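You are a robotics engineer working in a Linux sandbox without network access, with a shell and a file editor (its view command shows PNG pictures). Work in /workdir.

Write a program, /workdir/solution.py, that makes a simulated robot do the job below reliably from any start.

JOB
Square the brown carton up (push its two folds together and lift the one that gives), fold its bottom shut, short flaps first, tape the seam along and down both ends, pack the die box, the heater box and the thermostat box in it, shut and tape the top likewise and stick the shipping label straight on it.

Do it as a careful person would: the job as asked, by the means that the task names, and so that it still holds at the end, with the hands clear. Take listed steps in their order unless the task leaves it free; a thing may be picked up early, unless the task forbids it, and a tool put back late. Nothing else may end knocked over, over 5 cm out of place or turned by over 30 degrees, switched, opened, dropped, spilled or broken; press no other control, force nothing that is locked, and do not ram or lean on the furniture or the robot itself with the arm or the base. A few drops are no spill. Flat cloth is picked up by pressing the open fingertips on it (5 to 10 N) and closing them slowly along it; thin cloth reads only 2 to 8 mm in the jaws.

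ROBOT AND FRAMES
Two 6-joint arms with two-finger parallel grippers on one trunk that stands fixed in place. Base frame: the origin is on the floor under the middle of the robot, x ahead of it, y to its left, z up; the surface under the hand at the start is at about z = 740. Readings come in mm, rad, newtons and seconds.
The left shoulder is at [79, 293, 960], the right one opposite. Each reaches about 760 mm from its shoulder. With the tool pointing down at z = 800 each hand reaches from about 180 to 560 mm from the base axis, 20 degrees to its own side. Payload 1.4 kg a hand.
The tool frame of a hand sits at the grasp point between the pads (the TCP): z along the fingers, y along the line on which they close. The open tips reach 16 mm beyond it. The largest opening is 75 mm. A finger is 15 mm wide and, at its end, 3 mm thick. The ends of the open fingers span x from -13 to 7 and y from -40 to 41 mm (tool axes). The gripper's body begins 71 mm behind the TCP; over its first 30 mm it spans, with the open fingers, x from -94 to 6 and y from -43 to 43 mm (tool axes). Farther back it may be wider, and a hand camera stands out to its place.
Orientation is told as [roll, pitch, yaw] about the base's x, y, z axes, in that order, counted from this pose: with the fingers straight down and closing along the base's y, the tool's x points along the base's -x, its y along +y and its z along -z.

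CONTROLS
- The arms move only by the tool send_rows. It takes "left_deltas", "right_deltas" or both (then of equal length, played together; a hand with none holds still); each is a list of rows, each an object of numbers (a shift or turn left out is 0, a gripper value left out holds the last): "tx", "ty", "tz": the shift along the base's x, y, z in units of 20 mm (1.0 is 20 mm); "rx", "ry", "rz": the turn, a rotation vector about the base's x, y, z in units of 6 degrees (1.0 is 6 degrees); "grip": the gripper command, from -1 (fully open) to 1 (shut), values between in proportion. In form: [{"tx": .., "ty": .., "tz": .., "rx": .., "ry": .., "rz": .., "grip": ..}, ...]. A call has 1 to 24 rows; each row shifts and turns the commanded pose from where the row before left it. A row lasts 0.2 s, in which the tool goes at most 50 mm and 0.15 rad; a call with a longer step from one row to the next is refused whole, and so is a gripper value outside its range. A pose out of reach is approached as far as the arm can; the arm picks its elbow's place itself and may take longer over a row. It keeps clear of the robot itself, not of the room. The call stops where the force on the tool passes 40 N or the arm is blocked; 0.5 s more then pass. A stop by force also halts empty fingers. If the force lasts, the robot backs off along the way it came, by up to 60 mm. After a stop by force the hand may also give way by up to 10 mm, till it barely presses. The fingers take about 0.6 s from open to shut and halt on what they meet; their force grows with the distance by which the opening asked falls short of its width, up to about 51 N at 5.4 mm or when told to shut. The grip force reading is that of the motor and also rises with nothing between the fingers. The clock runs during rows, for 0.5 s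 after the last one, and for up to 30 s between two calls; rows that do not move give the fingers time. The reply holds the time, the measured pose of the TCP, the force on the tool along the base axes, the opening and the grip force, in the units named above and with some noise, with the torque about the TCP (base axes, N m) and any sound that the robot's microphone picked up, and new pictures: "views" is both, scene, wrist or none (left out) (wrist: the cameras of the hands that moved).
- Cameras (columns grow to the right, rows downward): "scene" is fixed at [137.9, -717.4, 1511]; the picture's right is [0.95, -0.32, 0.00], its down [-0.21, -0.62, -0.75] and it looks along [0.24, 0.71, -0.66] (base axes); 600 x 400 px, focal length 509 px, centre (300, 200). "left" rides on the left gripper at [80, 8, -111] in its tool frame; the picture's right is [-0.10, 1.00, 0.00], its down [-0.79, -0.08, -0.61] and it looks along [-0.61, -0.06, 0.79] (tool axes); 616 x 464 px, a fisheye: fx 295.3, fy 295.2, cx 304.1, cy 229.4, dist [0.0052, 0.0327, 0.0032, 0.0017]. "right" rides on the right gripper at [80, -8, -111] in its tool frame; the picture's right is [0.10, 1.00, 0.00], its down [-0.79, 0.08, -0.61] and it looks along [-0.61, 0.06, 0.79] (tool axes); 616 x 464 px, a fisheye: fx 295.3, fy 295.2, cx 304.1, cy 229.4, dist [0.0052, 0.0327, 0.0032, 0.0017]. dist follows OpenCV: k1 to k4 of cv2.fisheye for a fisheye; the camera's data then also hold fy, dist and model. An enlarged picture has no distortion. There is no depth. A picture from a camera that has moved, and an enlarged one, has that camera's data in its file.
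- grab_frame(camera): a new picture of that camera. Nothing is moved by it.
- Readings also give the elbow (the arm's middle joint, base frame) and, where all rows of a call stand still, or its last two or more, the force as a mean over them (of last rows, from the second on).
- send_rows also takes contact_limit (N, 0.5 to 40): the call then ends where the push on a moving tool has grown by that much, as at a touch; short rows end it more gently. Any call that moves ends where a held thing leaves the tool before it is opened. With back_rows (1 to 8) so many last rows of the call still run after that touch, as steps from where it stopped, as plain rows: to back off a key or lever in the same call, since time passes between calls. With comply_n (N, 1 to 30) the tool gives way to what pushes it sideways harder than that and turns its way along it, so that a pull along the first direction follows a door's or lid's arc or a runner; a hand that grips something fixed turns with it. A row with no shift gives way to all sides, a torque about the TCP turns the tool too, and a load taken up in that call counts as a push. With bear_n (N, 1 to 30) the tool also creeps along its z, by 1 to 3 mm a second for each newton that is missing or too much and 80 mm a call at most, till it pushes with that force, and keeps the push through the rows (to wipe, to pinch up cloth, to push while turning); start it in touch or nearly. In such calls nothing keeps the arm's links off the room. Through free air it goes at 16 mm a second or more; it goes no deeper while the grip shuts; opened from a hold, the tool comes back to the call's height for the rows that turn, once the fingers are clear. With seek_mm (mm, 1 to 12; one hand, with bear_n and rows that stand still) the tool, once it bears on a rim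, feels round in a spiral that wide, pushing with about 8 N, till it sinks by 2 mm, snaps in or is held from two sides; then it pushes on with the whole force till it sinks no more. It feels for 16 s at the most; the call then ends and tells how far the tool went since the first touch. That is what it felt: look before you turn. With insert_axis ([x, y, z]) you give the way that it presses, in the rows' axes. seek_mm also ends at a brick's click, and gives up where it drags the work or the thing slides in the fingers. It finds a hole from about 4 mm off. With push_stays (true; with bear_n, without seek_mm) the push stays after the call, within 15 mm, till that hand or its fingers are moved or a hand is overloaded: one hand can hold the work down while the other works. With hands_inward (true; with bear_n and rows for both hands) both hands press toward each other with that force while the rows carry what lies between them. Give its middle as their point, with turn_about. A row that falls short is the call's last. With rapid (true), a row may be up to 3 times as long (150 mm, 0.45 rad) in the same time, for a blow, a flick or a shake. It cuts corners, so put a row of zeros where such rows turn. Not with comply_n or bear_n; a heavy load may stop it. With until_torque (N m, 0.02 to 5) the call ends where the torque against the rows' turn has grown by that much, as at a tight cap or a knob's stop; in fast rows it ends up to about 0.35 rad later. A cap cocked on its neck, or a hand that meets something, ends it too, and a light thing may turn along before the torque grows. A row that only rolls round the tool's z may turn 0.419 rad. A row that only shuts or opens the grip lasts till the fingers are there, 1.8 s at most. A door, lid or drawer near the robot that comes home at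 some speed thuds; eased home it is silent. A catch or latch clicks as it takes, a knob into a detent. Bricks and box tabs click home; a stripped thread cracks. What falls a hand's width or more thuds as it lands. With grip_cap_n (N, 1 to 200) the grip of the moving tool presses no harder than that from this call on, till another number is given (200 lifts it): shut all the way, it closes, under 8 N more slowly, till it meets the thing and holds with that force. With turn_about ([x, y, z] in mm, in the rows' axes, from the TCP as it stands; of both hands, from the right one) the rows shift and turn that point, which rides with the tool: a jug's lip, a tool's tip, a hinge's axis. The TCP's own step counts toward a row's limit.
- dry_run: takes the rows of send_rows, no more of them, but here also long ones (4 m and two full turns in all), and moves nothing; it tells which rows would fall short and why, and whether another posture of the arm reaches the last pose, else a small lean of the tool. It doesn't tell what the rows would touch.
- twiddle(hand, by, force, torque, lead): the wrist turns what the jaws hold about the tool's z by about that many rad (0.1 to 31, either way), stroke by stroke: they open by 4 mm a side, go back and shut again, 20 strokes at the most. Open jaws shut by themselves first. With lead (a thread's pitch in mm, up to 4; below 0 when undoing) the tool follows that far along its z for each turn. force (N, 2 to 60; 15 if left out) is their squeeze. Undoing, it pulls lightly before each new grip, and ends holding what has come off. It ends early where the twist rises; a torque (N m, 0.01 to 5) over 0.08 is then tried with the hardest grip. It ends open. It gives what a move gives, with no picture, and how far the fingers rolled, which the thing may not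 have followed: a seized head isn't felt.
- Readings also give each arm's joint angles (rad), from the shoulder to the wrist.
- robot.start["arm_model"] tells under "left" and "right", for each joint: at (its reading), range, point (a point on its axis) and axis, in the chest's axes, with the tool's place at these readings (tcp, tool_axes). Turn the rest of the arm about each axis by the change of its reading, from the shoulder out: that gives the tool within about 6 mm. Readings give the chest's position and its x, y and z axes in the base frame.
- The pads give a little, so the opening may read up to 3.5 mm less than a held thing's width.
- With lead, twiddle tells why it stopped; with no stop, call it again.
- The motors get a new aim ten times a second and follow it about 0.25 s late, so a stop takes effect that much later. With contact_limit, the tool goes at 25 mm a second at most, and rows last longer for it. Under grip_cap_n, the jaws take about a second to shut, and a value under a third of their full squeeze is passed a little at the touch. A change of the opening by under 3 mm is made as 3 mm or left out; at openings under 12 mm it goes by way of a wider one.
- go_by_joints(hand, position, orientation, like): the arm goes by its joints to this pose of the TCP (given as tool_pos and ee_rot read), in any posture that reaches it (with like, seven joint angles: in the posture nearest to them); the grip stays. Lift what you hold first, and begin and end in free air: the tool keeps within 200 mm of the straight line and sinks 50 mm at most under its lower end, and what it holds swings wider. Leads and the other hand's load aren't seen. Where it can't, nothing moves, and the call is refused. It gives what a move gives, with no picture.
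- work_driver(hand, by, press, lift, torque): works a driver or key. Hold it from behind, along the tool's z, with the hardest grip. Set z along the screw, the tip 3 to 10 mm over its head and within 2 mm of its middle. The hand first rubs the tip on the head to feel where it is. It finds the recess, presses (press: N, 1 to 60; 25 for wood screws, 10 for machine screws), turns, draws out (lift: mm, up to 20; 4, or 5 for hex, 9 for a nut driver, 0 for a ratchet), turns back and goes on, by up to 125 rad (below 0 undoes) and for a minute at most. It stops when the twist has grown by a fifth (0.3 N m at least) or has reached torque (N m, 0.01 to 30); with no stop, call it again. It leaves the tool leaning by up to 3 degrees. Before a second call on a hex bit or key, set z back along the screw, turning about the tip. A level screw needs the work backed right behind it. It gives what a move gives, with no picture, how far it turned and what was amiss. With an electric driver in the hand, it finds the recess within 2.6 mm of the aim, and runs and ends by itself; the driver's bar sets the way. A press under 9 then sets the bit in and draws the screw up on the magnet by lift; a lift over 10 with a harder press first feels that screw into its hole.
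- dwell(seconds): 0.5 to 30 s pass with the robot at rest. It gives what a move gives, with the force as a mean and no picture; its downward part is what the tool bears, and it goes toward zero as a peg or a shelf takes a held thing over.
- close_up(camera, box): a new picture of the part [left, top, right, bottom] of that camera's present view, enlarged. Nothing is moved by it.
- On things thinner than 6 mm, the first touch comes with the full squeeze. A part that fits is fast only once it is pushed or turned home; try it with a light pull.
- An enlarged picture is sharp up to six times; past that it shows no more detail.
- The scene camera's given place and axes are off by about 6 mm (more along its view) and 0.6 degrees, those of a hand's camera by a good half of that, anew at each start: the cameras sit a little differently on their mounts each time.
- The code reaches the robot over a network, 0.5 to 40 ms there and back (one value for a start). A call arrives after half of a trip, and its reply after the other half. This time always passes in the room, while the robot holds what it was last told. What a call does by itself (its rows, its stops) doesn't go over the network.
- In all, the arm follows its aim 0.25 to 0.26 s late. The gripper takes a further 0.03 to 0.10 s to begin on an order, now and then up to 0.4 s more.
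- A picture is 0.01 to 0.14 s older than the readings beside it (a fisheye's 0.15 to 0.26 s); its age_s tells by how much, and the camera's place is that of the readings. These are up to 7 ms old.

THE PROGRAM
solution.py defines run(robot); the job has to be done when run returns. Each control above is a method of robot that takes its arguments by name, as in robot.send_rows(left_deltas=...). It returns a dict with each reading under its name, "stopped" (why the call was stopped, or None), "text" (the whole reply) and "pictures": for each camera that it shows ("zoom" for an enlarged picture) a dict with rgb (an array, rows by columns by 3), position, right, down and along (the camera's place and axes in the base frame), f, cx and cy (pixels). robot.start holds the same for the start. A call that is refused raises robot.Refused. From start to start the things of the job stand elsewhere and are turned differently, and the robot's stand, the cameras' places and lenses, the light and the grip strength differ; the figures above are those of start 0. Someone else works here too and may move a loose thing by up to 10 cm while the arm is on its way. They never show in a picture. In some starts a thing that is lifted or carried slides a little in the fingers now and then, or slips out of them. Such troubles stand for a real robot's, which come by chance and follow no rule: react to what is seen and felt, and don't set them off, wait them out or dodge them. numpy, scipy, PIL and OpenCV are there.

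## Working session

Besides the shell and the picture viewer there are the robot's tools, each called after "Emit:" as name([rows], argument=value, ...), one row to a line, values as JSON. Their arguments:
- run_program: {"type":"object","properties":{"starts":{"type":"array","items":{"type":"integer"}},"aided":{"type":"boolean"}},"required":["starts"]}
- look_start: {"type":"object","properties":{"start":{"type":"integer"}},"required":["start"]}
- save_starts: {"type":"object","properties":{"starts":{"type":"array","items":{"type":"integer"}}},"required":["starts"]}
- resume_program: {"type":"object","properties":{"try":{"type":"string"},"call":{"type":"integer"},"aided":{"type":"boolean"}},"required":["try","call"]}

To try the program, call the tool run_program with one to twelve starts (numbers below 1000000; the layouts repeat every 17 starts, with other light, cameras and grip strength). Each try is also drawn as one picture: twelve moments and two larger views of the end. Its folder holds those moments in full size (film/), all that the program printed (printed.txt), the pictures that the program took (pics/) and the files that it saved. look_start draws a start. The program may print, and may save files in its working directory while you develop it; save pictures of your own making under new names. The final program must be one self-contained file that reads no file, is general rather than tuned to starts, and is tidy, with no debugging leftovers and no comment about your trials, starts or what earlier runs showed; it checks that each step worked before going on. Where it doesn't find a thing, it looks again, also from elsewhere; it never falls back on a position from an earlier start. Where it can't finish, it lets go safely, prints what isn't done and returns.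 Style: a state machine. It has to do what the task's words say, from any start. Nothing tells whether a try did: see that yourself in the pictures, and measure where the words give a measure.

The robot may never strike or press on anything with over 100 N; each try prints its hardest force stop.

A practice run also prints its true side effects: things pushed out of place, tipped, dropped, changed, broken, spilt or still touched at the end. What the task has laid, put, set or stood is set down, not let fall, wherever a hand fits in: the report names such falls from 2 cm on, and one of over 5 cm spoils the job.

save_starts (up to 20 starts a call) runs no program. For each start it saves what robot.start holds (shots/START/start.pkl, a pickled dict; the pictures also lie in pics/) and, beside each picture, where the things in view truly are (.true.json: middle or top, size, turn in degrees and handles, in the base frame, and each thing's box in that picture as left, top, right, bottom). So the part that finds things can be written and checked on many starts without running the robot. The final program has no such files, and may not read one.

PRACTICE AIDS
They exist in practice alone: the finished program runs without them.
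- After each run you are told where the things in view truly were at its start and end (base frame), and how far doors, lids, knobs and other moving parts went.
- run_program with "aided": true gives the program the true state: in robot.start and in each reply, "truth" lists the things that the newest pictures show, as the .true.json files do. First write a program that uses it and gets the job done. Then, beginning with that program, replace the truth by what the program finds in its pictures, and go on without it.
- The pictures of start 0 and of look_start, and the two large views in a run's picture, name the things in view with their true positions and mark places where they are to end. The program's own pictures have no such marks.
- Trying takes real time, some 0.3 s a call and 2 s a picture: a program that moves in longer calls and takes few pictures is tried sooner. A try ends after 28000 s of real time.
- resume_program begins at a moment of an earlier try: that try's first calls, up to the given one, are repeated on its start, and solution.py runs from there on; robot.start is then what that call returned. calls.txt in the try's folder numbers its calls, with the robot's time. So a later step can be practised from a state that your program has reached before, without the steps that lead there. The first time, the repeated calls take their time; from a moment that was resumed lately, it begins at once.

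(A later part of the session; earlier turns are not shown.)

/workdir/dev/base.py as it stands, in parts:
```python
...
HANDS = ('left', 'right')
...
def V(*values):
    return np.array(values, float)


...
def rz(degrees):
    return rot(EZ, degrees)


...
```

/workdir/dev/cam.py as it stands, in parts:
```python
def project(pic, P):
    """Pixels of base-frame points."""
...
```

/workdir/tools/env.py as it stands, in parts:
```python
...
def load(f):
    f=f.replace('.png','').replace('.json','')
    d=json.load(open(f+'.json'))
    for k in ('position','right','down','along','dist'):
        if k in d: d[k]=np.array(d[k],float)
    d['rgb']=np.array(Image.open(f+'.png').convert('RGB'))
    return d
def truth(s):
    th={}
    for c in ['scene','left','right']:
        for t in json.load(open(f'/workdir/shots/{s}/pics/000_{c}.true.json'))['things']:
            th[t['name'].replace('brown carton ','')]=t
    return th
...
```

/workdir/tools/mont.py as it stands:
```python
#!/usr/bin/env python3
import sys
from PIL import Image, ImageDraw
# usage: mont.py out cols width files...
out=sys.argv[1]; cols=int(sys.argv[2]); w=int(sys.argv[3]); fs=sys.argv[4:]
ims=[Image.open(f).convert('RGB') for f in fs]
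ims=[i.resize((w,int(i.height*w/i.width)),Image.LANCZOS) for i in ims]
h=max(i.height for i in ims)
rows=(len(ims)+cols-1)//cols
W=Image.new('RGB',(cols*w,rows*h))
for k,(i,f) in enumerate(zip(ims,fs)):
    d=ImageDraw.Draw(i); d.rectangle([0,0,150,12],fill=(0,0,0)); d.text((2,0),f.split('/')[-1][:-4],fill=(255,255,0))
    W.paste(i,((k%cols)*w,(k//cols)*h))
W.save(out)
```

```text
truly, at the start (base frame, mm): brown carton middle [443.0, -40.0, 742.0], turned -69.0 degrees; die box middle [438.0, 140.0, 760.0], turned -147.0 degrees; brown carton inside top [402.0, -56.0, 813.0], turned -69.0 degrees; heater box middle [418.0, 330.0, 758.0], turned -87.0 degrees; thermostat box middle [602.0, 91.0, 759.0], turned -126.0 degrees; shipping label middle [577.0, 272.0, 815.0], turned -53.0 degrees; brown carton left bottom flap middle [356.0, -41.0, 748.0], turned to 0.0 degrees (shut 90.0, open 0.0); brown carton front bottom flap middle [363.0, -70.0, 742.0], turned to 0.0 degrees (shut 90.0, open 0.0); brown carton left wall middle [433.0, -12.0, 748.0], turned to 2.0 degrees (shut 90.0, open 0.0); brown carton back bottom flap middle [412.0, -201.0, 751.0], turned to 0.0 degrees (shut 90.0, open 0.0); brown carton left top flap middle [510.0, 17.0, 748.0], turned to 0.0 degrees (shut 90.0, open 0.0); brown carton back wall middle [493.0, -171.0, 751.0], turned to 178.0 degrees (shut 90.0, open 0.0); brown carton front top flap middle [524.0, -9.0, 742.0], turned to 0.0 degrees (shut 90.0, open 0.0); label feeder middle [598.0, 287.0, 777.0], turned -53.0 degrees; brown carton back top flap middle [573.0, -140.0, 751.0], turned to 0.0 degrees (shut 90.0, open 0.0)
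truly, at the end (base frame, mm): brown carton middle [443.0, -40.0, 742.0], turned -69.0 degrees; die box middle [438.0, 140.0, 760.0], turned -147.0 degrees; brown carton inside top [402.0, -56.0, 813.0], turned -69.0 degrees; heater box middle [418.0, 330.0, 758.0], turned -87.0 degrees; thermostat box middle [602.0, 91.0, 759.0], turned -126.0 degrees; shipping label middle [577.0, 272.0, 815.0], turned -53.0 degrees; brown carton back bottom flap middle [412.0, -201.0, 751.0], turned to 0.0 degrees (shut 90.0, open 0.0); brown carton front bottom flap middle [363.0, -70.0, 742.0], turned to 0.0 degrees (shut 90.0, open 0.0); brown carton left bottom flap middle [356.0, -41.0, 748.0], turned to 0.0 degrees (shut 90.0, open 0.0); brown carton back wall middle [493.0, -171.0, 751.0], turned to 178.0 degrees (shut 90.0, open 0.0); brown carton left wall middle [433.0, -12.0, 748.0], turned to 2.0 degrees (shut 90.0, open 0.0); brown carton left top flap middle [510.0, 17.0, 748.0], turned to 0.0 degrees (shut 90.0, open 0.0); brown carton back top flap middle [573.0, -140.0, 751.0], turned to 0.0 degrees (shut 90.0, open 0.0); brown carton front top flap middle [524.0, -9.0, 742.0], turned to 0.0 degrees (shut 90.0, open 0.0); red tape gun middle [523.0, -363.0, 769.0], turned 23.0 degrees; label feeder middle [598.0, 287.0, 777.0], turned -53.0 degrees
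truly, parts that move: brown carton left bottom flap turns from 90 (shut) to 0 (open) degrees: 0 at the start, 0 to 0 on the way, 0 at the end; brown carton front bottom flap turns from 90 (shut) to 0 (open) degrees: 0 at the start, 0 to 0 on the way, 0 at the end; brown carton left wall turns from 90 (shut) to 0 (open) degrees: 2 at the start, 2 to 2 on the way, 2 at the end; brown carton back bottom flap turns from 90 (shut) to 0 (open) degrees: 0 at the start, 0 to 0 on the way, 0 at the end; brown carton left top flap turns from 90 (shut) to 0 (open) degrees: 0 at the start, 0 to 0 on the way, 0 at the end; brown carton back wall turns from 90 (shut) to 0 (open) degrees: 178 at the start, 178 to 178 on the way, 178 at the end; brown carton front top flap turns from 90 (shut) to 0 (open) degrees: 0 at the start, 0 to 0 on the way, 0 at the end; brown carton back top flap turns from 90 (shut) to 0 (open) degrees: 0 at the start, 0 to 0 on the way, 0 at the end
[1] IK MISS 23
[3] IK MISS 23
[5] IK MISS 23
wall 5164 18.7 0.6 0.5 0.9 sim 26.5 cpu 0.82 2

start 7: the program ran to its end; ended at 27 s after 10 calls; force stops 0; side effects: none; picture: runs/058_start7/film.png
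truly, at the start (base frame, mm): brown carton middle [395.0, -84.0, 742.0], turned -103.0 degrees; die box middle [309.0, 111.0, 760.0], turned -2.0 degrees; brown carton inside top [351.0, -74.0, 813.0], turned -103.0 degrees; heater box middle [246.0, 216.0, 758.0], turned -96.0 degrees; thermostat box middle [367.0, 236.0, 759.0], turned -125.0 degrees; shipping label middle [493.0, 194.0, 815.0], turned -114.0 degrees; label feeder middle [517.0, 184.0, 777.0], turned -114.0 degrees; brown carton left bottom flap middle [321.0, -36.0, 748.0], turned to 0.0 degrees (shut 90.0, open 0.0); brown carton front bottom flap middle [310.0, -65.0, 742.0], turned to 0.0 degrees (shut 90.0, open 0.0); brown carton left wall middle [401.0, -55.0, 748.0], turned to 2.0 degrees (shut 90.0, open 0.0); brown carton back bottom flap middle [280.0, -201.0, 751.0], turned to 0.0 degrees (shut 90.0, open 0.0); brown carton back wall middle [364.0, -220.0, 751.0], turned to 178.0 degrees (shut 90.0, open 0.0); brown carton left top flap middle [482.0, -73.0, 748.0], turned to 0.0 degrees (shut 90.0, open 0.0); brown carton front top flap middle [479.0, -103.0, 742.0], turned to 0.0 degrees (shut 90.0, open 0.0); brown carton back top flap middle [448.0, -239.0, 751.0], turned to 0.0 degrees (shut 90.0, open 0.0); leaflet middle [675.0, -159.0, 873.0], turned -77.0 degrees
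truly, at the end (base frame, mm): brown carton middle [395.0, -84.0, 742.0], turned -103.0 degrees; die box middle [309.0, 111.0, 760.0], turned -2.0 degrees; brown carton inside top [351.0, -74.0, 813.0], turned -103.0 degrees; heater box middle [246.0, 216.0, 758.0], turned -96.0 degrees; thermostat box middle [367.0, 236.0, 759.0], turned -125.0 degrees; shipping label middle [493.0, 194.0, 815.0], turned -114.0 degrees; brown carton back wall middle [364.0, -220.0, 751.0], turned to 178.0 degrees (shut 90.0, open 0.0); brown carton back bottom flap middle [280.0, -201.0, 751.0], turned to 0.0 degrees (shut 90.0, open 0.0); brown carton back top flap middle [448.0, -239.0, 751.0], turned to 0.0 degrees (shut 90.0, open 0.0); brown carton front bottom flap middle [310.0, -65.0, 742.0], turned to 0.0 degrees (shut 90.0, open 0.0); brown carton left wall middle [401.0, -55.0, 748.0], turned to 2.0 degrees (shut 90.0, open 0.0); label feeder middle [517.0, 184.0, 777.0], turned -114.0 degrees; brown carton left bottom flap middle [321.0, -36.0, 748.0], turned to 0.0 degrees (shut 90.0, open 0.0); brown carton front top flap middle [479.0, -103.0, 742.0], turned to 0.0 degrees (shut 90.0, open 0.0); brown carton left top flap middle [482.0, -73.0, 748.0], turned to 0.0 degrees (shut 90.0, open 0.0); leaflet middle [675.0, -159.0, 873.0], turned -77.0 degrees
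truly, parts that move: brown carton left bottom flap turns from 90 (shut) to 0 (open) degrees: 0 at the start, 0 to 0 on the way, 0 at the end; brown carton front bottom flap turns from 90 (shut) to 0 (open) degrees: 0 at the start, 0 to 0 on the way, 0 at the end; brown carton left wall turns from 90 (shut) to 0 (open) degrees: 2 at the start, 2 to 2 on the way, 2 at the end; brown carton back bottom flap turns from 90 (shut) to 0 (open) degrees: 0 at the start, 0 to 0 on the way, 0 at the end; brown carton back wall turns from 90 (shut) to 0 (open) degrees: 178 at the start, 178 to 178 on the way, 178 at the end; brown carton left top flap turns from 90 (shut) to 0 (open) degrees: 0 at the start, 0 to 0 on the way, 0 at the end; brown carton front top flap turns from 90 (shut) to 0 (open) degrees: 0 at the start, 0 to 0 on the way, 0 at the end; brown carton back top flap turns from 90 (shut) to 0 (open) degrees: 0 at the start, 0 to 0 on the way, 0 at the end
[2] IK MISS 23
[4] IK MISS 23
[6] IK MISS 23
wall 5184 18.8 0.6 0.5 0.7 sim 27.2 cpu 0.84 2

start 8: the program ran to its end; ended at 27 s after 10 calls; force stops 0; side effects: none; picture: runs/058_start8/film.png
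truly, at the start (base frame, mm): brown carton middle [412.0, -149.0, 742.0], turned -93.0 degrees; die box middle [450.0, 51.0, 760.0], turned 145.0 degrees; brown carton inside top [367.0, -146.0, 813.0], turned -93.0 degrees; heater box middle [411.0, 180.0, 758.0], turned 82.0 degrees; thermostat box middle [645.0, 18.0, 759.0], turned 116.0 degrees; shipping label middle [587.0, 185.0, 815.0], turned -90.0 degrees; brown carton left bottom flap middle [331.0, -114.0, 748.0], turned to 0.0 degrees (shut 90.0, open 0.0); brown carton front bottom flap middle [326.0, -144.0, 742.0], turned to 0.0 degrees (shut 90.0, open 0.0); brown carton left wall middle [413.0, -119.0, 748.0], turned to 2.0 degrees (shut 90.0, open 0.0); brown carton back bottom flap middle [318.0, -284.0, 751.0], turned to 0.0 degrees (shut 90.0, open 0.0); brown carton left top flap middle [496.0, -124.0, 748.0], turned to 0.0 degrees (shut 90.0, open 0.0); brown carton back wall middle [404.0, -289.0, 751.0], turned to 178.0 degrees (shut 90.0, open 0.0); brown carton front top flap middle [498.0, -154.0, 742.0], turned to 0.0 degrees (shut 90.0, open 0.0); brown carton back top flap middle [490.0, -293.0, 751.0], turned to 0.0 degrees (shut 90.0, open 0.0); label feeder middle [613.0, 185.0, 777.0], turned -90.0 degrees
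truly, at the end (base frame, mm): brown carton middle [412.0, -149.0, 742.0], turned -93.0 degrees; die box middle [450.0, 51.0, 760.0], turned 145.0 degrees; brown carton inside top [367.0, -146.0, 813.0], turned -93.0 degrees; heater box middle [411.0, 180.0, 758.0], turned 82.0 degrees; thermostat box middle [645.0, 18.0, 759.0], turned 116.0 degrees; shipping label middle [587.0, 185.0, 815.0], turned -90.0 degrees; brown carton left bottom flap middle [331.0, -114.0, 748.0], turned to 0.0 degrees (shut 90.0, open 0.0); brown carton front bottom flap middle [326.0, -144.0, 742.0], turned to 0.0 degrees (shut 90.0, open 0.0); brown carton left wall middle [413.0, -119.0, 748.0], turned to 2.0 degrees (shut 90.0, open 0.0); brown carton back bottom flap middle [318.0, -284.0, 751.0], turned to 0.0 degrees (shut 90.0, open 0.0); brown carton back wall middle [404.0, -289.0, 751.0], turned to 178.0 degrees (shut 90.0, open 0.0); brown carton left top flap middle [496.0, -124.0, 748.0], turned to 0.0 degrees (shut 90.0, open 0.0); brown carton front top flap middle [498.0, -154.0, 742.0], turned to 0.0 degrees (shut 90.0, open 0.0); brown carton back top flap middle [490.0, -293.0, 751.0], turned to 0.0 degrees (shut 90.0, open 0.0); label feeder middle [613.0, 185.0, 777.0], turned -90.0 degrees
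truly, parts that move: brown carton left bottom flap turns from 90 (shut) to 0 (open) degrees: 0 at the start, 0 to 0 on the way, 0 at the end; brown carton front bottom flap turns from 90 (shut) to 0 (open) degrees: 0 at the start, 0 to 0 on the way, 0 at the end; brown carton left wall turns from 90 (shut) to 0 (open) degrees: 2 at the start, 2 to 2 on the way, 2 at the end; brown carton back bottom flap turns from 90 (shut) to 0 (open) degrees: 0 at the start, 0 to 0 on the way, 0 at the end; brown carton left top flap turns from 90 (shut) to 0 (open) degrees: 0 at the start, 0 to 0 on the way, 0 at the end; brown carton back wall turns from 90 (shut) to 0 (open) degrees: 178 at the start, 178 to 178 on the way, 178 at the end; brown carton front top flap turns from 90 (shut) to 0 (open) degrees: 0 at the start, 0 to 0 on the way, 0 at the end; brown carton back top flap turns from 90 (shut) to 0 (open) degrees: 0 at the start, 0 to 0 on the way, 0 at the end
[2] IK MISS 23
[4] IK MISS 23
[6] IK MISS 23
wall 5162 19.0 0.6 0.4 0.8 sim 26.9 cpu 0.79 2

start 9: the program ran to its end; ended at 26 s after 9 calls; force stops 0; side effects: none; picture: runs/058_start9/film.png
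truly, at the start (base frame, mm): brown carton middle [420.0, -150.0, 742.0], turned -98.0 degrees; die box middle [254.0, 74.0, 760.0], turned -20.0 degrees; brown carton inside top [376.0, -144.0, 813.0], turned -98.0 degrees; heater box middle [304.0, 228.0, 758.0], turned -44.0 degrees; thermostat box middle [379.0, 88.0, 759.0], turned 90.0 degrees; shipping label middle [468.0, 97.0, 815.0], turned -101.0 degrees; brown carton back bottom flap middle [315.0, -277.0, 751.0], turned to 0.0 degrees (shut 90.0, open 0.0); brown carton front bottom flap middle [335.0, -138.0, 742.0], turned to 0.0 degrees (shut 90.0, open 0.0); brown carton back wall middle [400.0, -289.0, 751.0], turned to 178.0 degrees (shut 90.0, open 0.0); brown carton left bottom flap middle [343.0, -109.0, 748.0], turned to 0.0 degrees (shut 90.0, open 0.0); brown carton left wall middle [424.0, -120.0, 748.0], turned to 2.0 degrees (shut 90.0, open 0.0); label feeder middle [494.0, 92.0, 777.0], turned -101.0 degrees; brown carton back top flap middle [486.0, -301.0, 751.0], turned to 0.0 degrees (shut 90.0, open 0.0); brown carton front top flap middle [506.0, -162.0, 742.0], turned to 0.0 degrees (shut 90.0, open 0.0); brown carton left top flap middle [506.0, -132.0, 748.0], turned to 0.0 degrees (shut 90.0, open 0.0); leaflet middle [692.0, -260.0, 873.0], turned -84.0 degrees
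truly, at the end (base frame, mm): brown carton middle [420.0, -150.0, 742.0], turned -98.0 degrees; die box middle [254.0, 74.0, 760.0], turned -20.0 degrees; brown carton inside top [376.0, -144.0, 813.0], turned -98.0 degrees; heater box middle [304.0, 228.0, 758.0], turned -44.0 degrees; thermostat box middle [379.0, 88.0, 759.0], turned 90.0 degrees; shipping label middle [468.0, 97.0, 815.0], turned -101.0 degrees; brown carton left bottom flap middle [343.0, -109.0, 748.0], turned to 0.0 degrees (shut 90.0, open 0.0); brown carton front bottom flap middle [335.0, -138.0, 742.0], turned to 0.0 degrees (shut 90.0, open 0.0); brown carton left wall middle [424.0, -120.0, 748.0], turned to 2.0 degrees (shut 90.0, open 0.0); brown carton back bottom flap middle [315.0, -277.0, 751.0], turned to 0.0 degrees (shut 90.0, open 0.0); brown carton back wall middle [400.0, -289.0, 751.0], turned to 178.0 degrees (shut 90.0, open 0.0); label feeder middle [494.0, 92.0, 777.0], turned -101.0 degrees; brown carton left top flap middle [506.0, -132.0, 748.0], turned to 0.0 degrees (shut 90.0, open 0.0); brown carton front top flap middle [506.0, -162.0, 742.0], turned to 0.0 degrees (shut 90.0, open 0.0); brown carton back top flap middle [486.0, -301.0, 751.0], turned to 0.0 degrees (shut 90.0, open 0.0); leaflet middle [692.0, -260.0, 873.0], turned -84.0 degrees
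truly, parts that move: brown carton back bottom flap turns from 90 (shut) to 0 (open) degrees: 0 at the start, 0 to 0 on the way, 0 at the end; brown carton front bottom flap turns from 90 (shut) to 0 (open) degrees: 0 at the start, 0 to 0 on the way, 0 at the end; brown carton back wall turns from 90 (shut) to 0 (open) degrees: 178 at the start, 178 to 178 on the way, 178 at the end; brown carton left bottom flap turns from 90 (shut) to 0 (open) degrees: 0 at the start, 0 to 0 on the way, 0 at the end; brown carton left wall turns from 90 (shut) to 0 (open) degrees: 2 at the start, 2 to 2 on the way, 2 at the end; brown carton back top flap turns from 90 (shut) to 0 (open) degrees: 0 at the start, 0 to 0 on the way, 0 at the end; brown carton front top flap turns from 90 (shut) to 0 (open) degrees: 0 at the start, 0 to 0 on the way, 0 at the end; brown carton left top flap turns from 90 (shut) to 0 (open) degrees: 0 at the start, 0 to 0 on the way, 0 at the end
[1] IK MISS 23
[3] IK MISS 23
[5] IK MISS 23
wall 5164 18.6 0.5 0.5 0.8 sim 25.8 cpu 0.72 2

start 10: the program ran to its end; ended at 26 s after 9 calls; force stops 0; side effects: none; picture: runs/058_start10/film.png
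truly, at the start (base frame, mm): brown carton middle [368.0, -74.0, 742.0], turned -63.0 degrees; die box middle [282.0, 146.0, 760.0], turned -143.0 degrees; brown carton inside top [328.0, -94.0, 813.0], turned -63.0 degrees; heater box middle [409.0, 325.0, 758.0], turned 6.0 degrees; thermostat box middle [402.0, 158.0, 759.0], turned -73.0 degrees; shipping label middle [513.0, 164.0, 815.0], turned -62.0 degrees; brown carton left bottom flap middle [281.0, -85.0, 748.0], turned to 0.0 degrees (shut 90.0, open 0.0); brown carton front bottom flap middle [291.0, -114.0, 742.0], turned to 0.0 degrees (shut 90.0, open 0.0); brown carton left wall middle [354.0, -47.0, 748.0], turned to 2.0 degrees (shut 90.0, open 0.0); brown carton back bottom flap middle [356.0, -238.0, 751.0], turned to 0.0 degrees (shut 90.0, open 0.0); brown carton back wall middle [432.0, -198.0, 751.0], turned to 178.0 degrees (shut 90.0, open 0.0); brown carton left top flap middle [427.0, -9.0, 748.0], turned to 0.0 degrees (shut 90.0, open 0.0); brown carton front top flap middle [444.0, -34.0, 742.0], turned to 0.0 degrees (shut 90.0, open 0.0); brown carton back top flap middle [509.0, -158.0, 751.0], turned to 0.0 degrees (shut 90.0, open 0.0); label feeder middle [536.0, 176.0, 777.0], turned -62.0 degrees; red tape gun middle [476.0, -448.0, 769.0], turned 2.0 degrees
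truly, at the end (base frame, mm): brown carton middle [368.0, -74.0, 742.0], turned -63.0 degrees; die box middle [282.0, 146.0, 760.0], turned -143.0 degrees; brown carton inside top [328.0, -94.0, 813.0], turned -63.0 degrees; heater box middle [409.0, 325.0, 758.0], turned 6.0 degrees; thermostat box middle [402.0, 158.0, 759.0], turned -73.0 degrees; shipping label middle [513.0, 164.0, 815.0], turned -62.0 degrees; brown carton back bottom flap middle [356.0, -238.0, 751.0], turned to 0.0 degrees (shut 90.0, open 0.0); brown carton back wall middle [432.0, -198.0, 751.0], turned to 178.0 degrees (shut 90.0, open 0.0); brown carton front bottom flap middle [291.0, -114.0, 742.0], turned to 0.0 degrees (shut 90.0, open 0.0); brown carton left bottom flap middle [281.0, -85.0, 748.0], turned to 0.0 degrees (shut 90.0, open 0.0); brown carton right wall middle [446.0, -225.0, 744.0], turned to 2.0 degrees (shut 90.0, open 0.0); brown carton left wall middle [354.0, -47.0, 748.0], turned to 2.0 degrees (shut 90.0, open 0.0); label feeder middle [536.0, 176.0, 777.0], turned -62.0 degrees; brown carton back top flap middle [509.0, -158.0, 751.0], turned to 0.0 degrees (shut 90.0, open 0.0); brown carton right top flap middle [519.0, -187.0, 744.0], turned to -0.0 degrees (shut 90.0, open 0.0); brown carton front top flap middle [444.0, -34.0, 742.0], turned to 0.0 degrees (shut 90.0, open 0.0)
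truly, parts that move: brown carton left bottom flap turns from 90 (shut) to 0 (open) degrees: 0 at the start, 0 to 0 on the way, 0 at the end; brown carton front bottom flap turns from 90 (shut) to 0 (open) degrees: 0 at the start, 0 to 0 on the way, 0 at the end; brown carton left wall turns from 90 (shut) to 0 (open) degrees: 2 at the start, 2 to 2 on the way, 2 at the end; brown carton back bottom flap turns from 90 (shut) to 0 (open) degrees: 0 at the start, 0 to 0 on the way, 0 at the end; brown carton back wall turns from 90 (shut) to 0 (open) degrees: 178 at the start, 178 to 178 on the way, 178 at the end; brown carton left top flap turns from 90 (shut) to 0 (open) degrees: 0 at the start, 0 to 0 on the way, 0 at the end; brown carton front top flap turns from 90 (shut) to 0 (open) degrees: 0 at the start, 0 to 0 on the way, 0 at the end; brown carton back top flap turns from 90 (shut) to 0 (open) degrees: 0 at the start, 0 to 0 on the way, 0 at the end
[1] IK MISS 23
[3] IK MISS 23
[5] IK MISS 23
wall 5142 18.3 0.6 0.8 1.1 sim 26.1 cpu 0.78 2

start 11: the program ran to its end; ended at 26 s after 9 calls; force stops 0; side effects: none; picture: runs/058_start11/film.png
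truly, at the start (base frame, mm): die box middle [212.0, 156.0, 760.0], turned -121.0 degrees; brown carton inside top [430.0, -81.0, 813.0], turned 179.0 degrees; heater box middle [341.0, 222.0, 758.0], turned -165.0 degrees; thermostat box middle [443.0, 64.0, 759.0], turned -47.0 degrees; shipping label middle [460.0, 195.0, 815.0], turned -90.0 degrees; brown carton back wall middle [289.0, -122.0, 751.0], turned to 178.0 degrees (shut 90.0, open 0.0); brown carton back bottom flap middle [291.0, -36.0, 751.0], turned to 0.0 degrees (shut 90.0, open 0.0); label feeder middle [486.0, 195.0, 777.0], turned -90.0 degrees; brown carton back top flap middle [287.0, -208.0, 751.0], turned to 0.0 degrees (shut 90.0, open 0.0); brown carton left wall middle [459.0, -126.0, 748.0], turned to 2.0 degrees (shut 90.0, open 0.0); brown carton front bottom flap middle [431.0, -39.0, 742.0], turned to 0.0 degrees (shut 90.0, open 0.0); brown carton front top flap middle [427.0, -212.0, 742.0], turned to 0.0 degrees (shut 90.0, open 0.0); brown carton left bottom flap middle [461.0, -44.0, 748.0], turned to 0.0 degrees (shut 90.0, open 0.0); brown carton left top flap middle [457.0, -209.0, 748.0], turned to 0.0 degrees (shut 90.0, open 0.0); red tape gun middle [364.0, -466.0, 769.0], turned 10.0 degrees; leaflet middle [729.0, -170.0, 873.0], turned -90.0 degrees
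truly, at the end (base frame, mm): die box middle [212.0, 156.0, 760.0], turned -121.0 degrees; brown carton inside top [430.0, -81.0, 813.0], turned 179.0 degrees; heater box middle [341.0, 222.0, 758.0], turned -165.0 degrees; thermostat box middle [443.0, 64.0, 759.0], turned -47.0 degrees; shipping label middle [460.0, 195.0, 815.0], turned -90.0 degrees; brown carton back top flap middle [287.0, -208.0, 751.0], turned to 0.0 degrees (shut 90.0, open 0.0); brown carton back wall middle [289.0, -122.0, 751.0], turned to 178.0 degrees (shut 90.0, open 0.0); label feeder middle [486.0, 195.0, 777.0], turned -90.0 degrees; brown carton front top flap middle [427.0, -212.0, 742.0], turned to 0.0 degrees (shut 90.0, open 0.0); brown carton left top flap middle [457.0, -209.0, 748.0], turned to 0.0 degrees (shut 90.0, open 0.0); brown carton left wall middle [459.0, -126.0, 748.0], turned to 2.0 degrees (shut 90.0, open 0.0); brown carton back bottom flap middle [291.0, -36.0, 751.0], turned to 0.0 degrees (shut 90.0, open 0.0); brown carton front bottom flap middle [431.0, -39.0, 742.0], turned to 0.0 degrees (shut 90.0, open 0.0); brown carton left bottom flap middle [461.0, -44.0, 748.0], turned to 0.0 degrees (shut 90.0, open 0.0); red tape gun middle [364.0, -466.0, 769.0], turned 10.0 degrees; leaflet middle [729.0, -170.0, 873.0], turned -90.0 degrees
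truly, parts that move: brown carton back wall turns from 90 (shut) to 0 (open) degrees: 178 at the start, 178 to 178 on the way, 178 at the end; brown carton back bottom flap turns from 90 (shut) to 0 (open) degrees: 0 at the start, 0 to 0 on the way, 0 at the end; brown carton back top flap turns from 90 (shut) to 0 (open) degrees: 0 at the start, 0 to 0 on the way, 0 at the end; brown carton left wall turns from 90 (shut) to 0 (open) degrees: 2 at the start, 2 to 2 on the way, 2 at the end; brown carton front bottom flap turns from 90 (shut) to 0 (open) degrees: 0 at the start, 0 to 0 on the way, 0 at the end; brown carton front top flap turns from 90 (shut) to 0 (open) degrees: 0 at the start, 0 to 0 on the way, 0 at the end; brown carton left bottom flap turns from 90 (shut) to 0 (open) degrees: 0 at the start, 0 to 0 on the way, 0 at the end; brown carton left top flap turns from 90 (shut) to 0 (open) degrees: 0 at the start, 0 to 0 on the way, 0 at the end
[1] IK MISS 23
[3] IK MISS 23
[5] IK MISS 23
wall 5179 17.7 0.6 0.4 0.9 sim 26.0 cpu 0.73 2
```

```bash
cd /workdir; ls runs | tail -13
```

```text
057_start7
058_start0
058_start1
058_start10
058_start11
058_start2
058_start3
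058_start4
058_start5
058_start6
058_start7
058_start8
058_start9
```

```bash
cd /workdir
python3 - <<'E'
import pickle,numpy as np
np.set_printoptions(precision=3,suppress=True,linewidth=200)
for s in (0,5):
    st=pickle.load(open(f'shots/{s}/start.pkl','rb'))
    print(st['chest position'],st['chest axes'], [k for k in st if k not in('pictures',)] if s==0 else '')
    m=st['arm_model']['right']
    for k in m: print(k,np.array(m[k]).tolist())
print({k:(v if k!='rgb' else v.shape) for k,v in st['pictures']['left'].items()})
E
grep -h "robot's body\|would meet\|would touch" -r runs/*/printed.txt | cut -c1-220 | sort | uniq -c | sort -rn | head -8
```

```text
[-0.1, 0.1, 960.1] [[1.0, 0.0, 0.0], [0.0, 1.0, 0.0], [0.0, 0.0, 1.0]] ['stopped', 'text', 'clock', 'left_tool_pos', 'left_ee_rot', 'left_contact_force', 'left_ft_torque', 'left_finger_gap', 'left_gripper_force', 'left_joint angles', 'left_elbow', 'right_tool_pos', 'right_ee_rot', 'right_contact_force', 'right_ft_torque', 'right_finger_gap', 'right_gripper_force', 'right_joint angles', 'right_elbow', 'chest position', 'chest axes', 'arm_model']
at [0.31206, 0.27471, 0.0, 1.61338, 1.24267, 1.55299, 0.30177]
range [[-2.58309, 3.01942], [-1.53589, 2.05949], [0.0, 0.0], [0.03491, 3.05433], [-1.53589, 1.53589], [0.03491, 3.10669], [-2.05949, 2.05949]]
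point [[60.0, -300.0, -40.9], [79.0, -293.8, 0.0], [79.0, -293.8, 0.0], [147.2, -271.9, 254.1], [386.5, -194.6, 234.7], [424.9, -182.3, 161.1], [387.5, -193.7, 125.4]]
axis [[0.0, 0.0, 1.0], [-0.307, 0.9517, 0.0], [0.0, 0.0, 0.0], [-0.307, 0.9517, 0.0], [-0.307, 0.9517, 0.0], [-0.9517, -0.307, -0.0108], [0.0048, 0.0202, -0.9998]]
slides [False, False, False, False, False, False, False]
tcp [344.1, -191.5, -5.8]
tool_axes [[-0.9999, -0.0102, -0.0051], [-0.0103, 0.9997, 0.0202], [0.0048, 0.0202, -0.9998]]
[0.0, -0.2, 960.1] [[1.0, 0.0004, 0.0], [-0.0004, 1.0, 0.0], [0.0, 0.0, 1.0]] 
at [0.51156, 0.2145, 0.0, 1.51198, 1.40028, 1.55422, 0.49655]
range [[-2.58309, 3.01942], [-1.53589, 2.05949], [0.0, 0.0], [0.03491, 3.05433], [-1.53589, 1.53589], [0.03491, 3.10669], [-2.05949, 2.05949]]
point [[60.0, -300.0, -40.9], [77.4, -290.2, 0.0], [77.4, -290.2, 0.0], [126.4, -262.7, 258.0], [345.6, -139.7, 279.2], [381.0, -119.8, 205.8], [346.7, -138.4, 170.0]]
axis [[0.0, 0.0, 1.0], [-0.4895, 0.872, 0.0], [0.0, 0.0, 0.0], [-0.4895, 0.872, 0.0], [-0.4895, 0.872, 0.0], [-0.8719, -0.4894, -0.0149], [0.0049, 0.0217, -0.9998]]
slides [False, False, False, False, False, False, False]
tcp [303.4, -136.2, 38.8]
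tool_axes [[-0.9999, -0.0151, -0.0052], [-0.0152, 0.9997, 0.0216], [0.0049, 0.0217, -0.9998]]
{'position': array([ 221.6,  150.9, 1099.6]), 'right': array([0.105, 0.995, 0.007]), 'down': array([ 0.771, -0.086,  0.631]), 'along': array([ 0.628, -0.061, -0.776]), 'f': 295.3, 'cx': 304.1, 'cy': 229.4, 'fy': 295.2, 'dist': array([0.005, 0.033, 0.003, 0.002]), 'model': 'fisheye', 'age_s': 0.24, 'rgb': (464, 616, 3)}
      1 [60] TEXT ["left hand out of reach, approached as far as the arm can: row 6 (row 6: the arm would meet the robot's body; short by 10.0 mm and 0.0 rad)", 'stops so far: 4']
      1 [52] TEXT ['right hand out of reach, approached as far as the arm can: row 7 (row 7: the arm would meet the other arm; short by 8.0 mm and 0.0 rad)', 'the right forearm leant on something, up to 14 N']
      1 [402] TEXT ["right hand out of reach, approached as far as the arm can: row 18 (row 18: the arm would meet the robot's body; short by 15.0 mm and 0.0 rad)"]
      1 [293] TEXT ["right hand out of reach, approached as far as the arm can: row 1 (row 1: the arm would meet the robot's body; short by 4.0 mm and 0.0 rad)"]
      1 [269] TEXT ['right hand out of reach, approached as far as the arm can: row 3 (row 3: the arm would meet the other arm; short by 7.0 mm and 0.017 rad)']
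      1 [259] TEXT ['right hand out of reach, approached as far as the arm can: row 9 (row 9: the arm would meet the other arm; short by 3.0 mm and 0.0 rad)', 'the left forearm leant on something, up to 17 N']
      1 [239] TEXT ['left hand out of reach, approached as far as the arm can: row 5 (row 5: the arm would meet the other arm; short by 39.0 mm and 0.122 rad)']
      1 [22] TEXT ['left hand out of reach, approached as far as the arm can: row 3 (row 3: the arm would meet the other arm; short by 8.0 mm and 0.035 rad)', 'stops so far: 2']
```

```bash
cd /workdir; python3 tools/mont.py /tmp/m.png 2 800 runs/058_start2/pics/000_scene.png shots/2/pics/000_left.png shots/2/pics/000_right.png shots/9/pics/000_left.png; ls runs/058_start2 runs/058_start2/pics runs/058_start2/film
```

```text
runs/058_start2:
calls.txt
film
film.png
pics
printed.txt
solution.py

runs/058_start2/film:
00_0s.png
01_0s.png
02_8s.png
03_8s.png
04_16s.png
05_16s.png
06_25s.png
07_25s.png
08_25s.png
09_25s.png
10_25s.png
11_25s.png

runs/058_start2/pics:
000_left.json
000_left.png
000_right.json
000_right.png
000_scene.json
000_scene.png
010_scene.json
010_scene.png
011_zoom.json
011_zoom.png
012_left.json
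012_left.png
```

View /tmp/m.png

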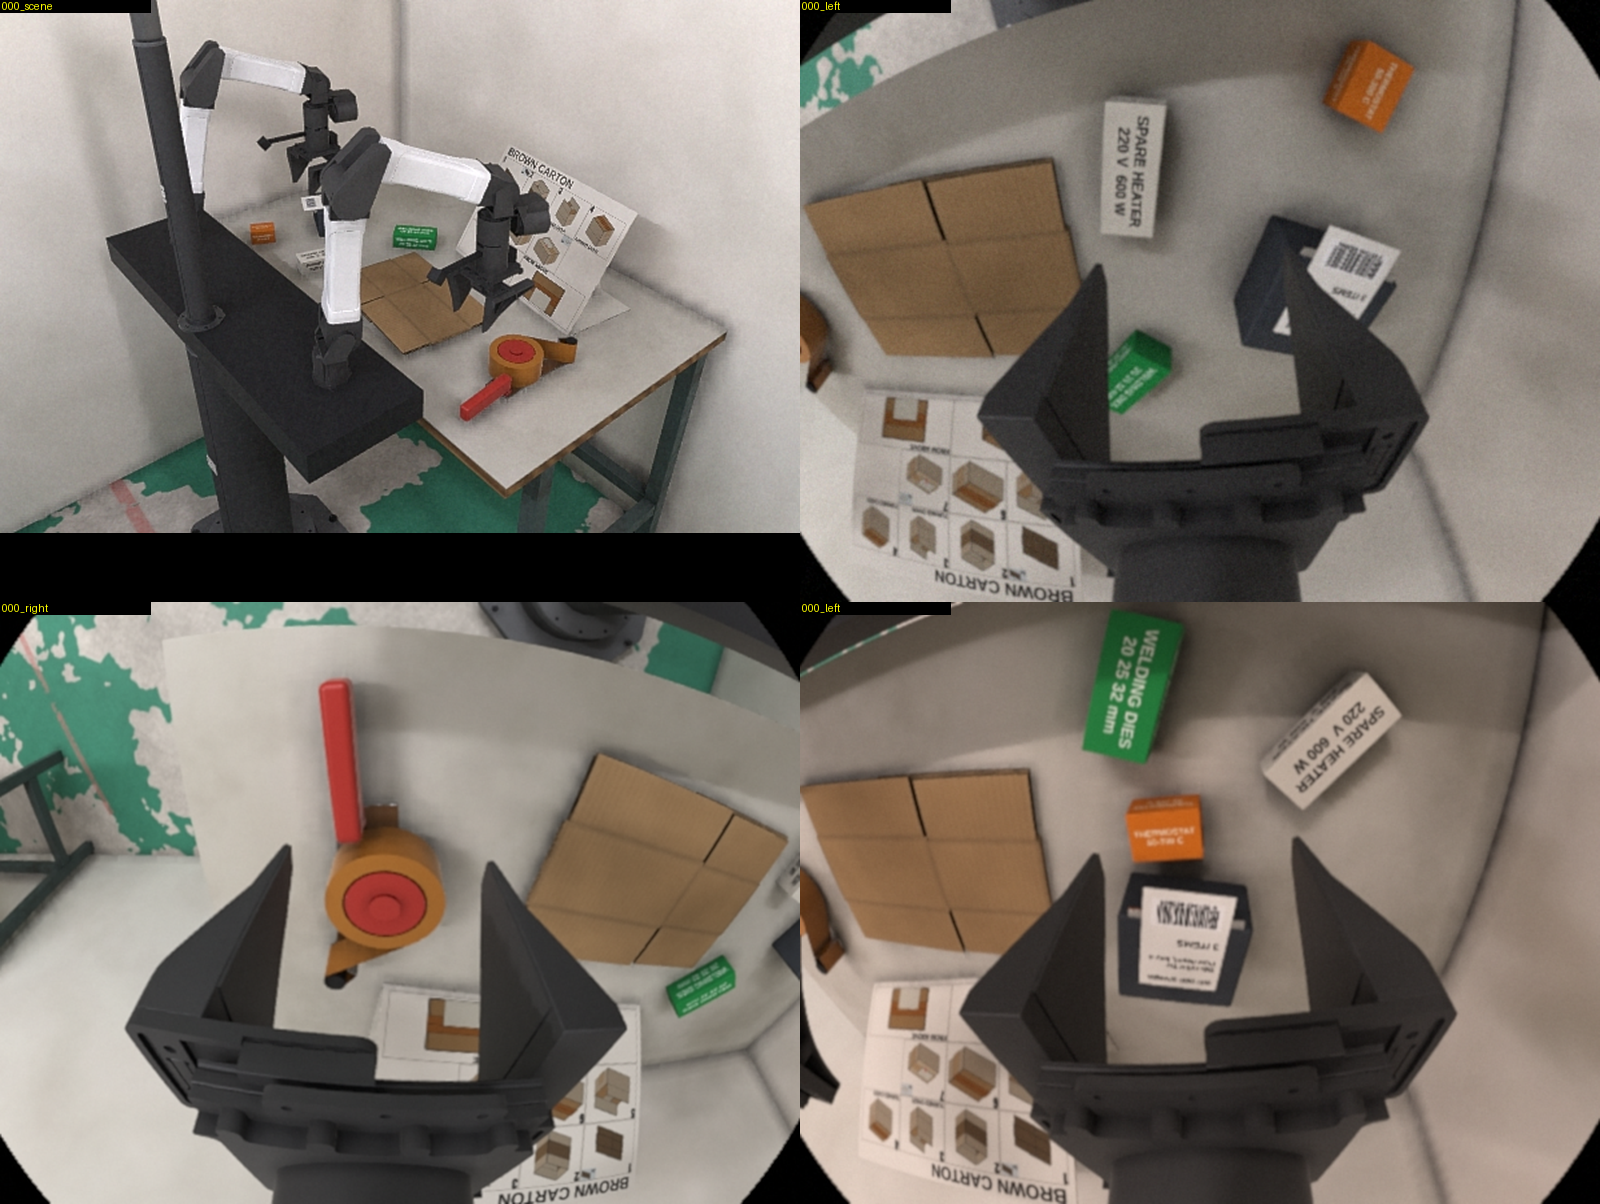

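```bash
cd /workdir; cat > /tmp/c.py <<'E'
exec(open('/workdir/tools/env.py').read())
np.set_printoptions(precision=2,suppress=True,linewidth=200)
def white(rgb):
    a=cv2.blur(rgb,(5,5))[::4,::4].reshape(-1,3).astype(float)
    s=a.sum(1); a=a[(s>250)&(a.max(1)<250)&(np.ptp(a,axis=1)<0.25*a.max(1))]
    return np.median(a/a.sum(1,keepdims=True),0)*3, np.median(a.mean(1))
rows={}
for s in range(17):
    T=truth(s); p=load(f'/workdir/shots/{s}/pics/000_scene.png')
    w,L=white(p['rgb']); im=cv2.blur(p['rgb'],(3,3))/w
    hsv=cv2.cvtColor((im/255).astype(np.float32),cv2.COLOR_RGB2HSV)
    def at(P):
        u=project(p,P).astype(int)
        return hsv[u[1],u[0]]*[1,1,255/L] if 0<=u[0]<600 and 0<=u[1]<400 else np.full(3,np.nan)
    o=f'{s} w{w} L{L:.0f}'
    for n,off in (('back wall',(0,0,0)),('die box',(45,0,20)),('thermostat box',(0,15,19)),('heater box',(0,18,18)),('label feeder',(50,30,37)),('red tape gun',(36,52,25)),('red tape gun',(-90,-19,12))):
        if n in T: c=at(V(*T[n]['centre'])+rz(T[n].get('yaw',0))@V(*off)); o+=f' {n[:3]}({c[0]:.0f},{c[1]:.2f},{c[2]:.2f})'
    print(o, [white(load(f'/workdir/shots/{s}/pics/000_{h}.png')['rgb'])[0] for h in HANDS][0])
E
python3 /tmp/c.py; python3 - <<'E'
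from PIL import Image
W=Image.new('RGB',(400*5,301*4))
import itertools
for k,s in enumerate(list(range(17))):
    W.paste(Image.open(f'/workdir/shots/{s}/pics/000_left.png').resize((400,301)),((k%5)*400,(k//5)*301))
W.save('/tmp/m.png')
E
```

```text
0 w[1.09 1.   0.91] L130 bac(31,0.42,0.75) die(140,0.75,0.68) the(27,0.82,1.09) hea(113,0.01,0.96) lab(256,0.13,0.19) red(31,0.73,0.87) red(nan,nan,nan) [1.08 1.01 0.92]
1 w[1.07 1.01 0.91] L147 bac(31,0.39,0.84) die(29,0.04,0.17) the(248,0.04,0.33) hea(191,0.07,0.22) lab(219,0.19,0.34) [1.08 1.01 0.91]
2 w[1.04 1.   0.97] L176 bac(32,0.40,0.63) die(142,0.66,0.59) the(26,0.73,0.86) hea(95,0.01,0.87) lab(229,0.04,0.37) red(17,0.70,0.74) red(2,0.62,0.76) [1.05 1.   0.95]
3 w[1.07 1.01 0.93] L153 bac(33,0.41,0.69) die(139,0.72,0.70) the(26,0.69,1.09) hea(71,0.02,0.96) lab(224,0.18,0.40) red(17,0.69,0.85) red(2,0.61,0.97) [1.08 0.99 0.93]
4 w[1.02 1.   0.98] L133 bac(33,0.40,0.85) die(139,0.35,0.57) the(25,0.70,1.04) hea(227,0.09,0.28) lab(217,0.20,0.36) red(29,0.61,0.88) red(nan,nan,nan) [1.07 0.99 0.94]
5 w[1.06 1.01 0.93] L135 bac(225,0.09,1.23) die(144,0.50,0.86) the(27,0.83,1.11) hea(72,0.03,0.65) lab(217,0.22,0.36) [1.02 1.01 0.97]
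6 w[1.08 1.   0.91] L136 bac(30,0.40,0.84) die(142,0.54,0.86) the(26,0.56,0.81) hea(61,0.02,0.88) lab(232,0.16,0.30) [1.09 1.   0.92]
7 w[1.09 1.02 0.89] L140 bac(33,0.42,0.72) die(223,0.07,1.31) the(27,0.81,1.05) hea(175,0.01,1.16) lab(223,0.20,0.36) [1.07 1.   0.93]
8 w[1.04 0.99 0.97] L133 bac(31,0.40,0.77) die(146,0.05,0.53) the(26,0.73,0.98) hea(239,0.10,0.21) lab(211,0.03,1.08) [1.1  0.99 0.91]
9 w[1.05 0.99 0.96] L171 bac(31,0.39,0.75) die(143,0.48,0.79) the(26,0.75,0.98) hea(60,0.01,0.93) lab(218,0.18,0.34) [1.1  0.99 0.91]
10 w[1. 1. 1.] L135 bac(31,0.39,0.81) die(143,0.38,0.89) the(238,0.11,0.27) hea(177,0.01,0.74) lab(219,0.21,0.33) red(24,0.73,0.85) red(1,0.67,1.05) [1.04 1.   0.96]
11 w[1.05 1.01 0.94] L138 bac(31,0.43,0.66) die(180,0.04,0.21) the(25,0.65,1.04) hea(204,0.01,1.12) lab(222,0.19,0.33) red(211,0.09,0.30) red(3,0.58,0.61) [1.06 1.   0.94]
12 w[1.05 1.   0.95] L137 bac(32,0.39,0.87) die(142,0.60,0.61) the(257,0.13,0.19) hea(138,0.00,0.88) lab(220,0.17,0.39) [1.04 1.   0.96]
13 w[1.01 0.99 0.99] L160 bac(31,0.39,0.79) die(145,0.35,0.93) the(25,0.52,0.86) hea(206,0.01,0.78) [1. 1. 1.]
14 w[1.   0.99 1.  ] L137 bac(32,0.40,0.81) die(137,0.14,0.70) the(25,0.52,1.10) hea(232,0.06,0.25) lab(231,0.05,0.29) [1.03 0.99 0.98]
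15 w[1.01 1.   1.  ] L130 bac(34,0.42,0.56) die(143,0.50,0.88) the(24,0.50,0.61) hea(225,0.03,0.32) [1.04 0.99 0.97]
16 w[1.04 1.   0.96] L144 bac(31,0.40,0.82) die(142,0.41,0.71) the(27,0.81,1.13) hea(219,0.04,0.34) lab(216,0.18,0.34) [1.06 1.01 0.94]
```

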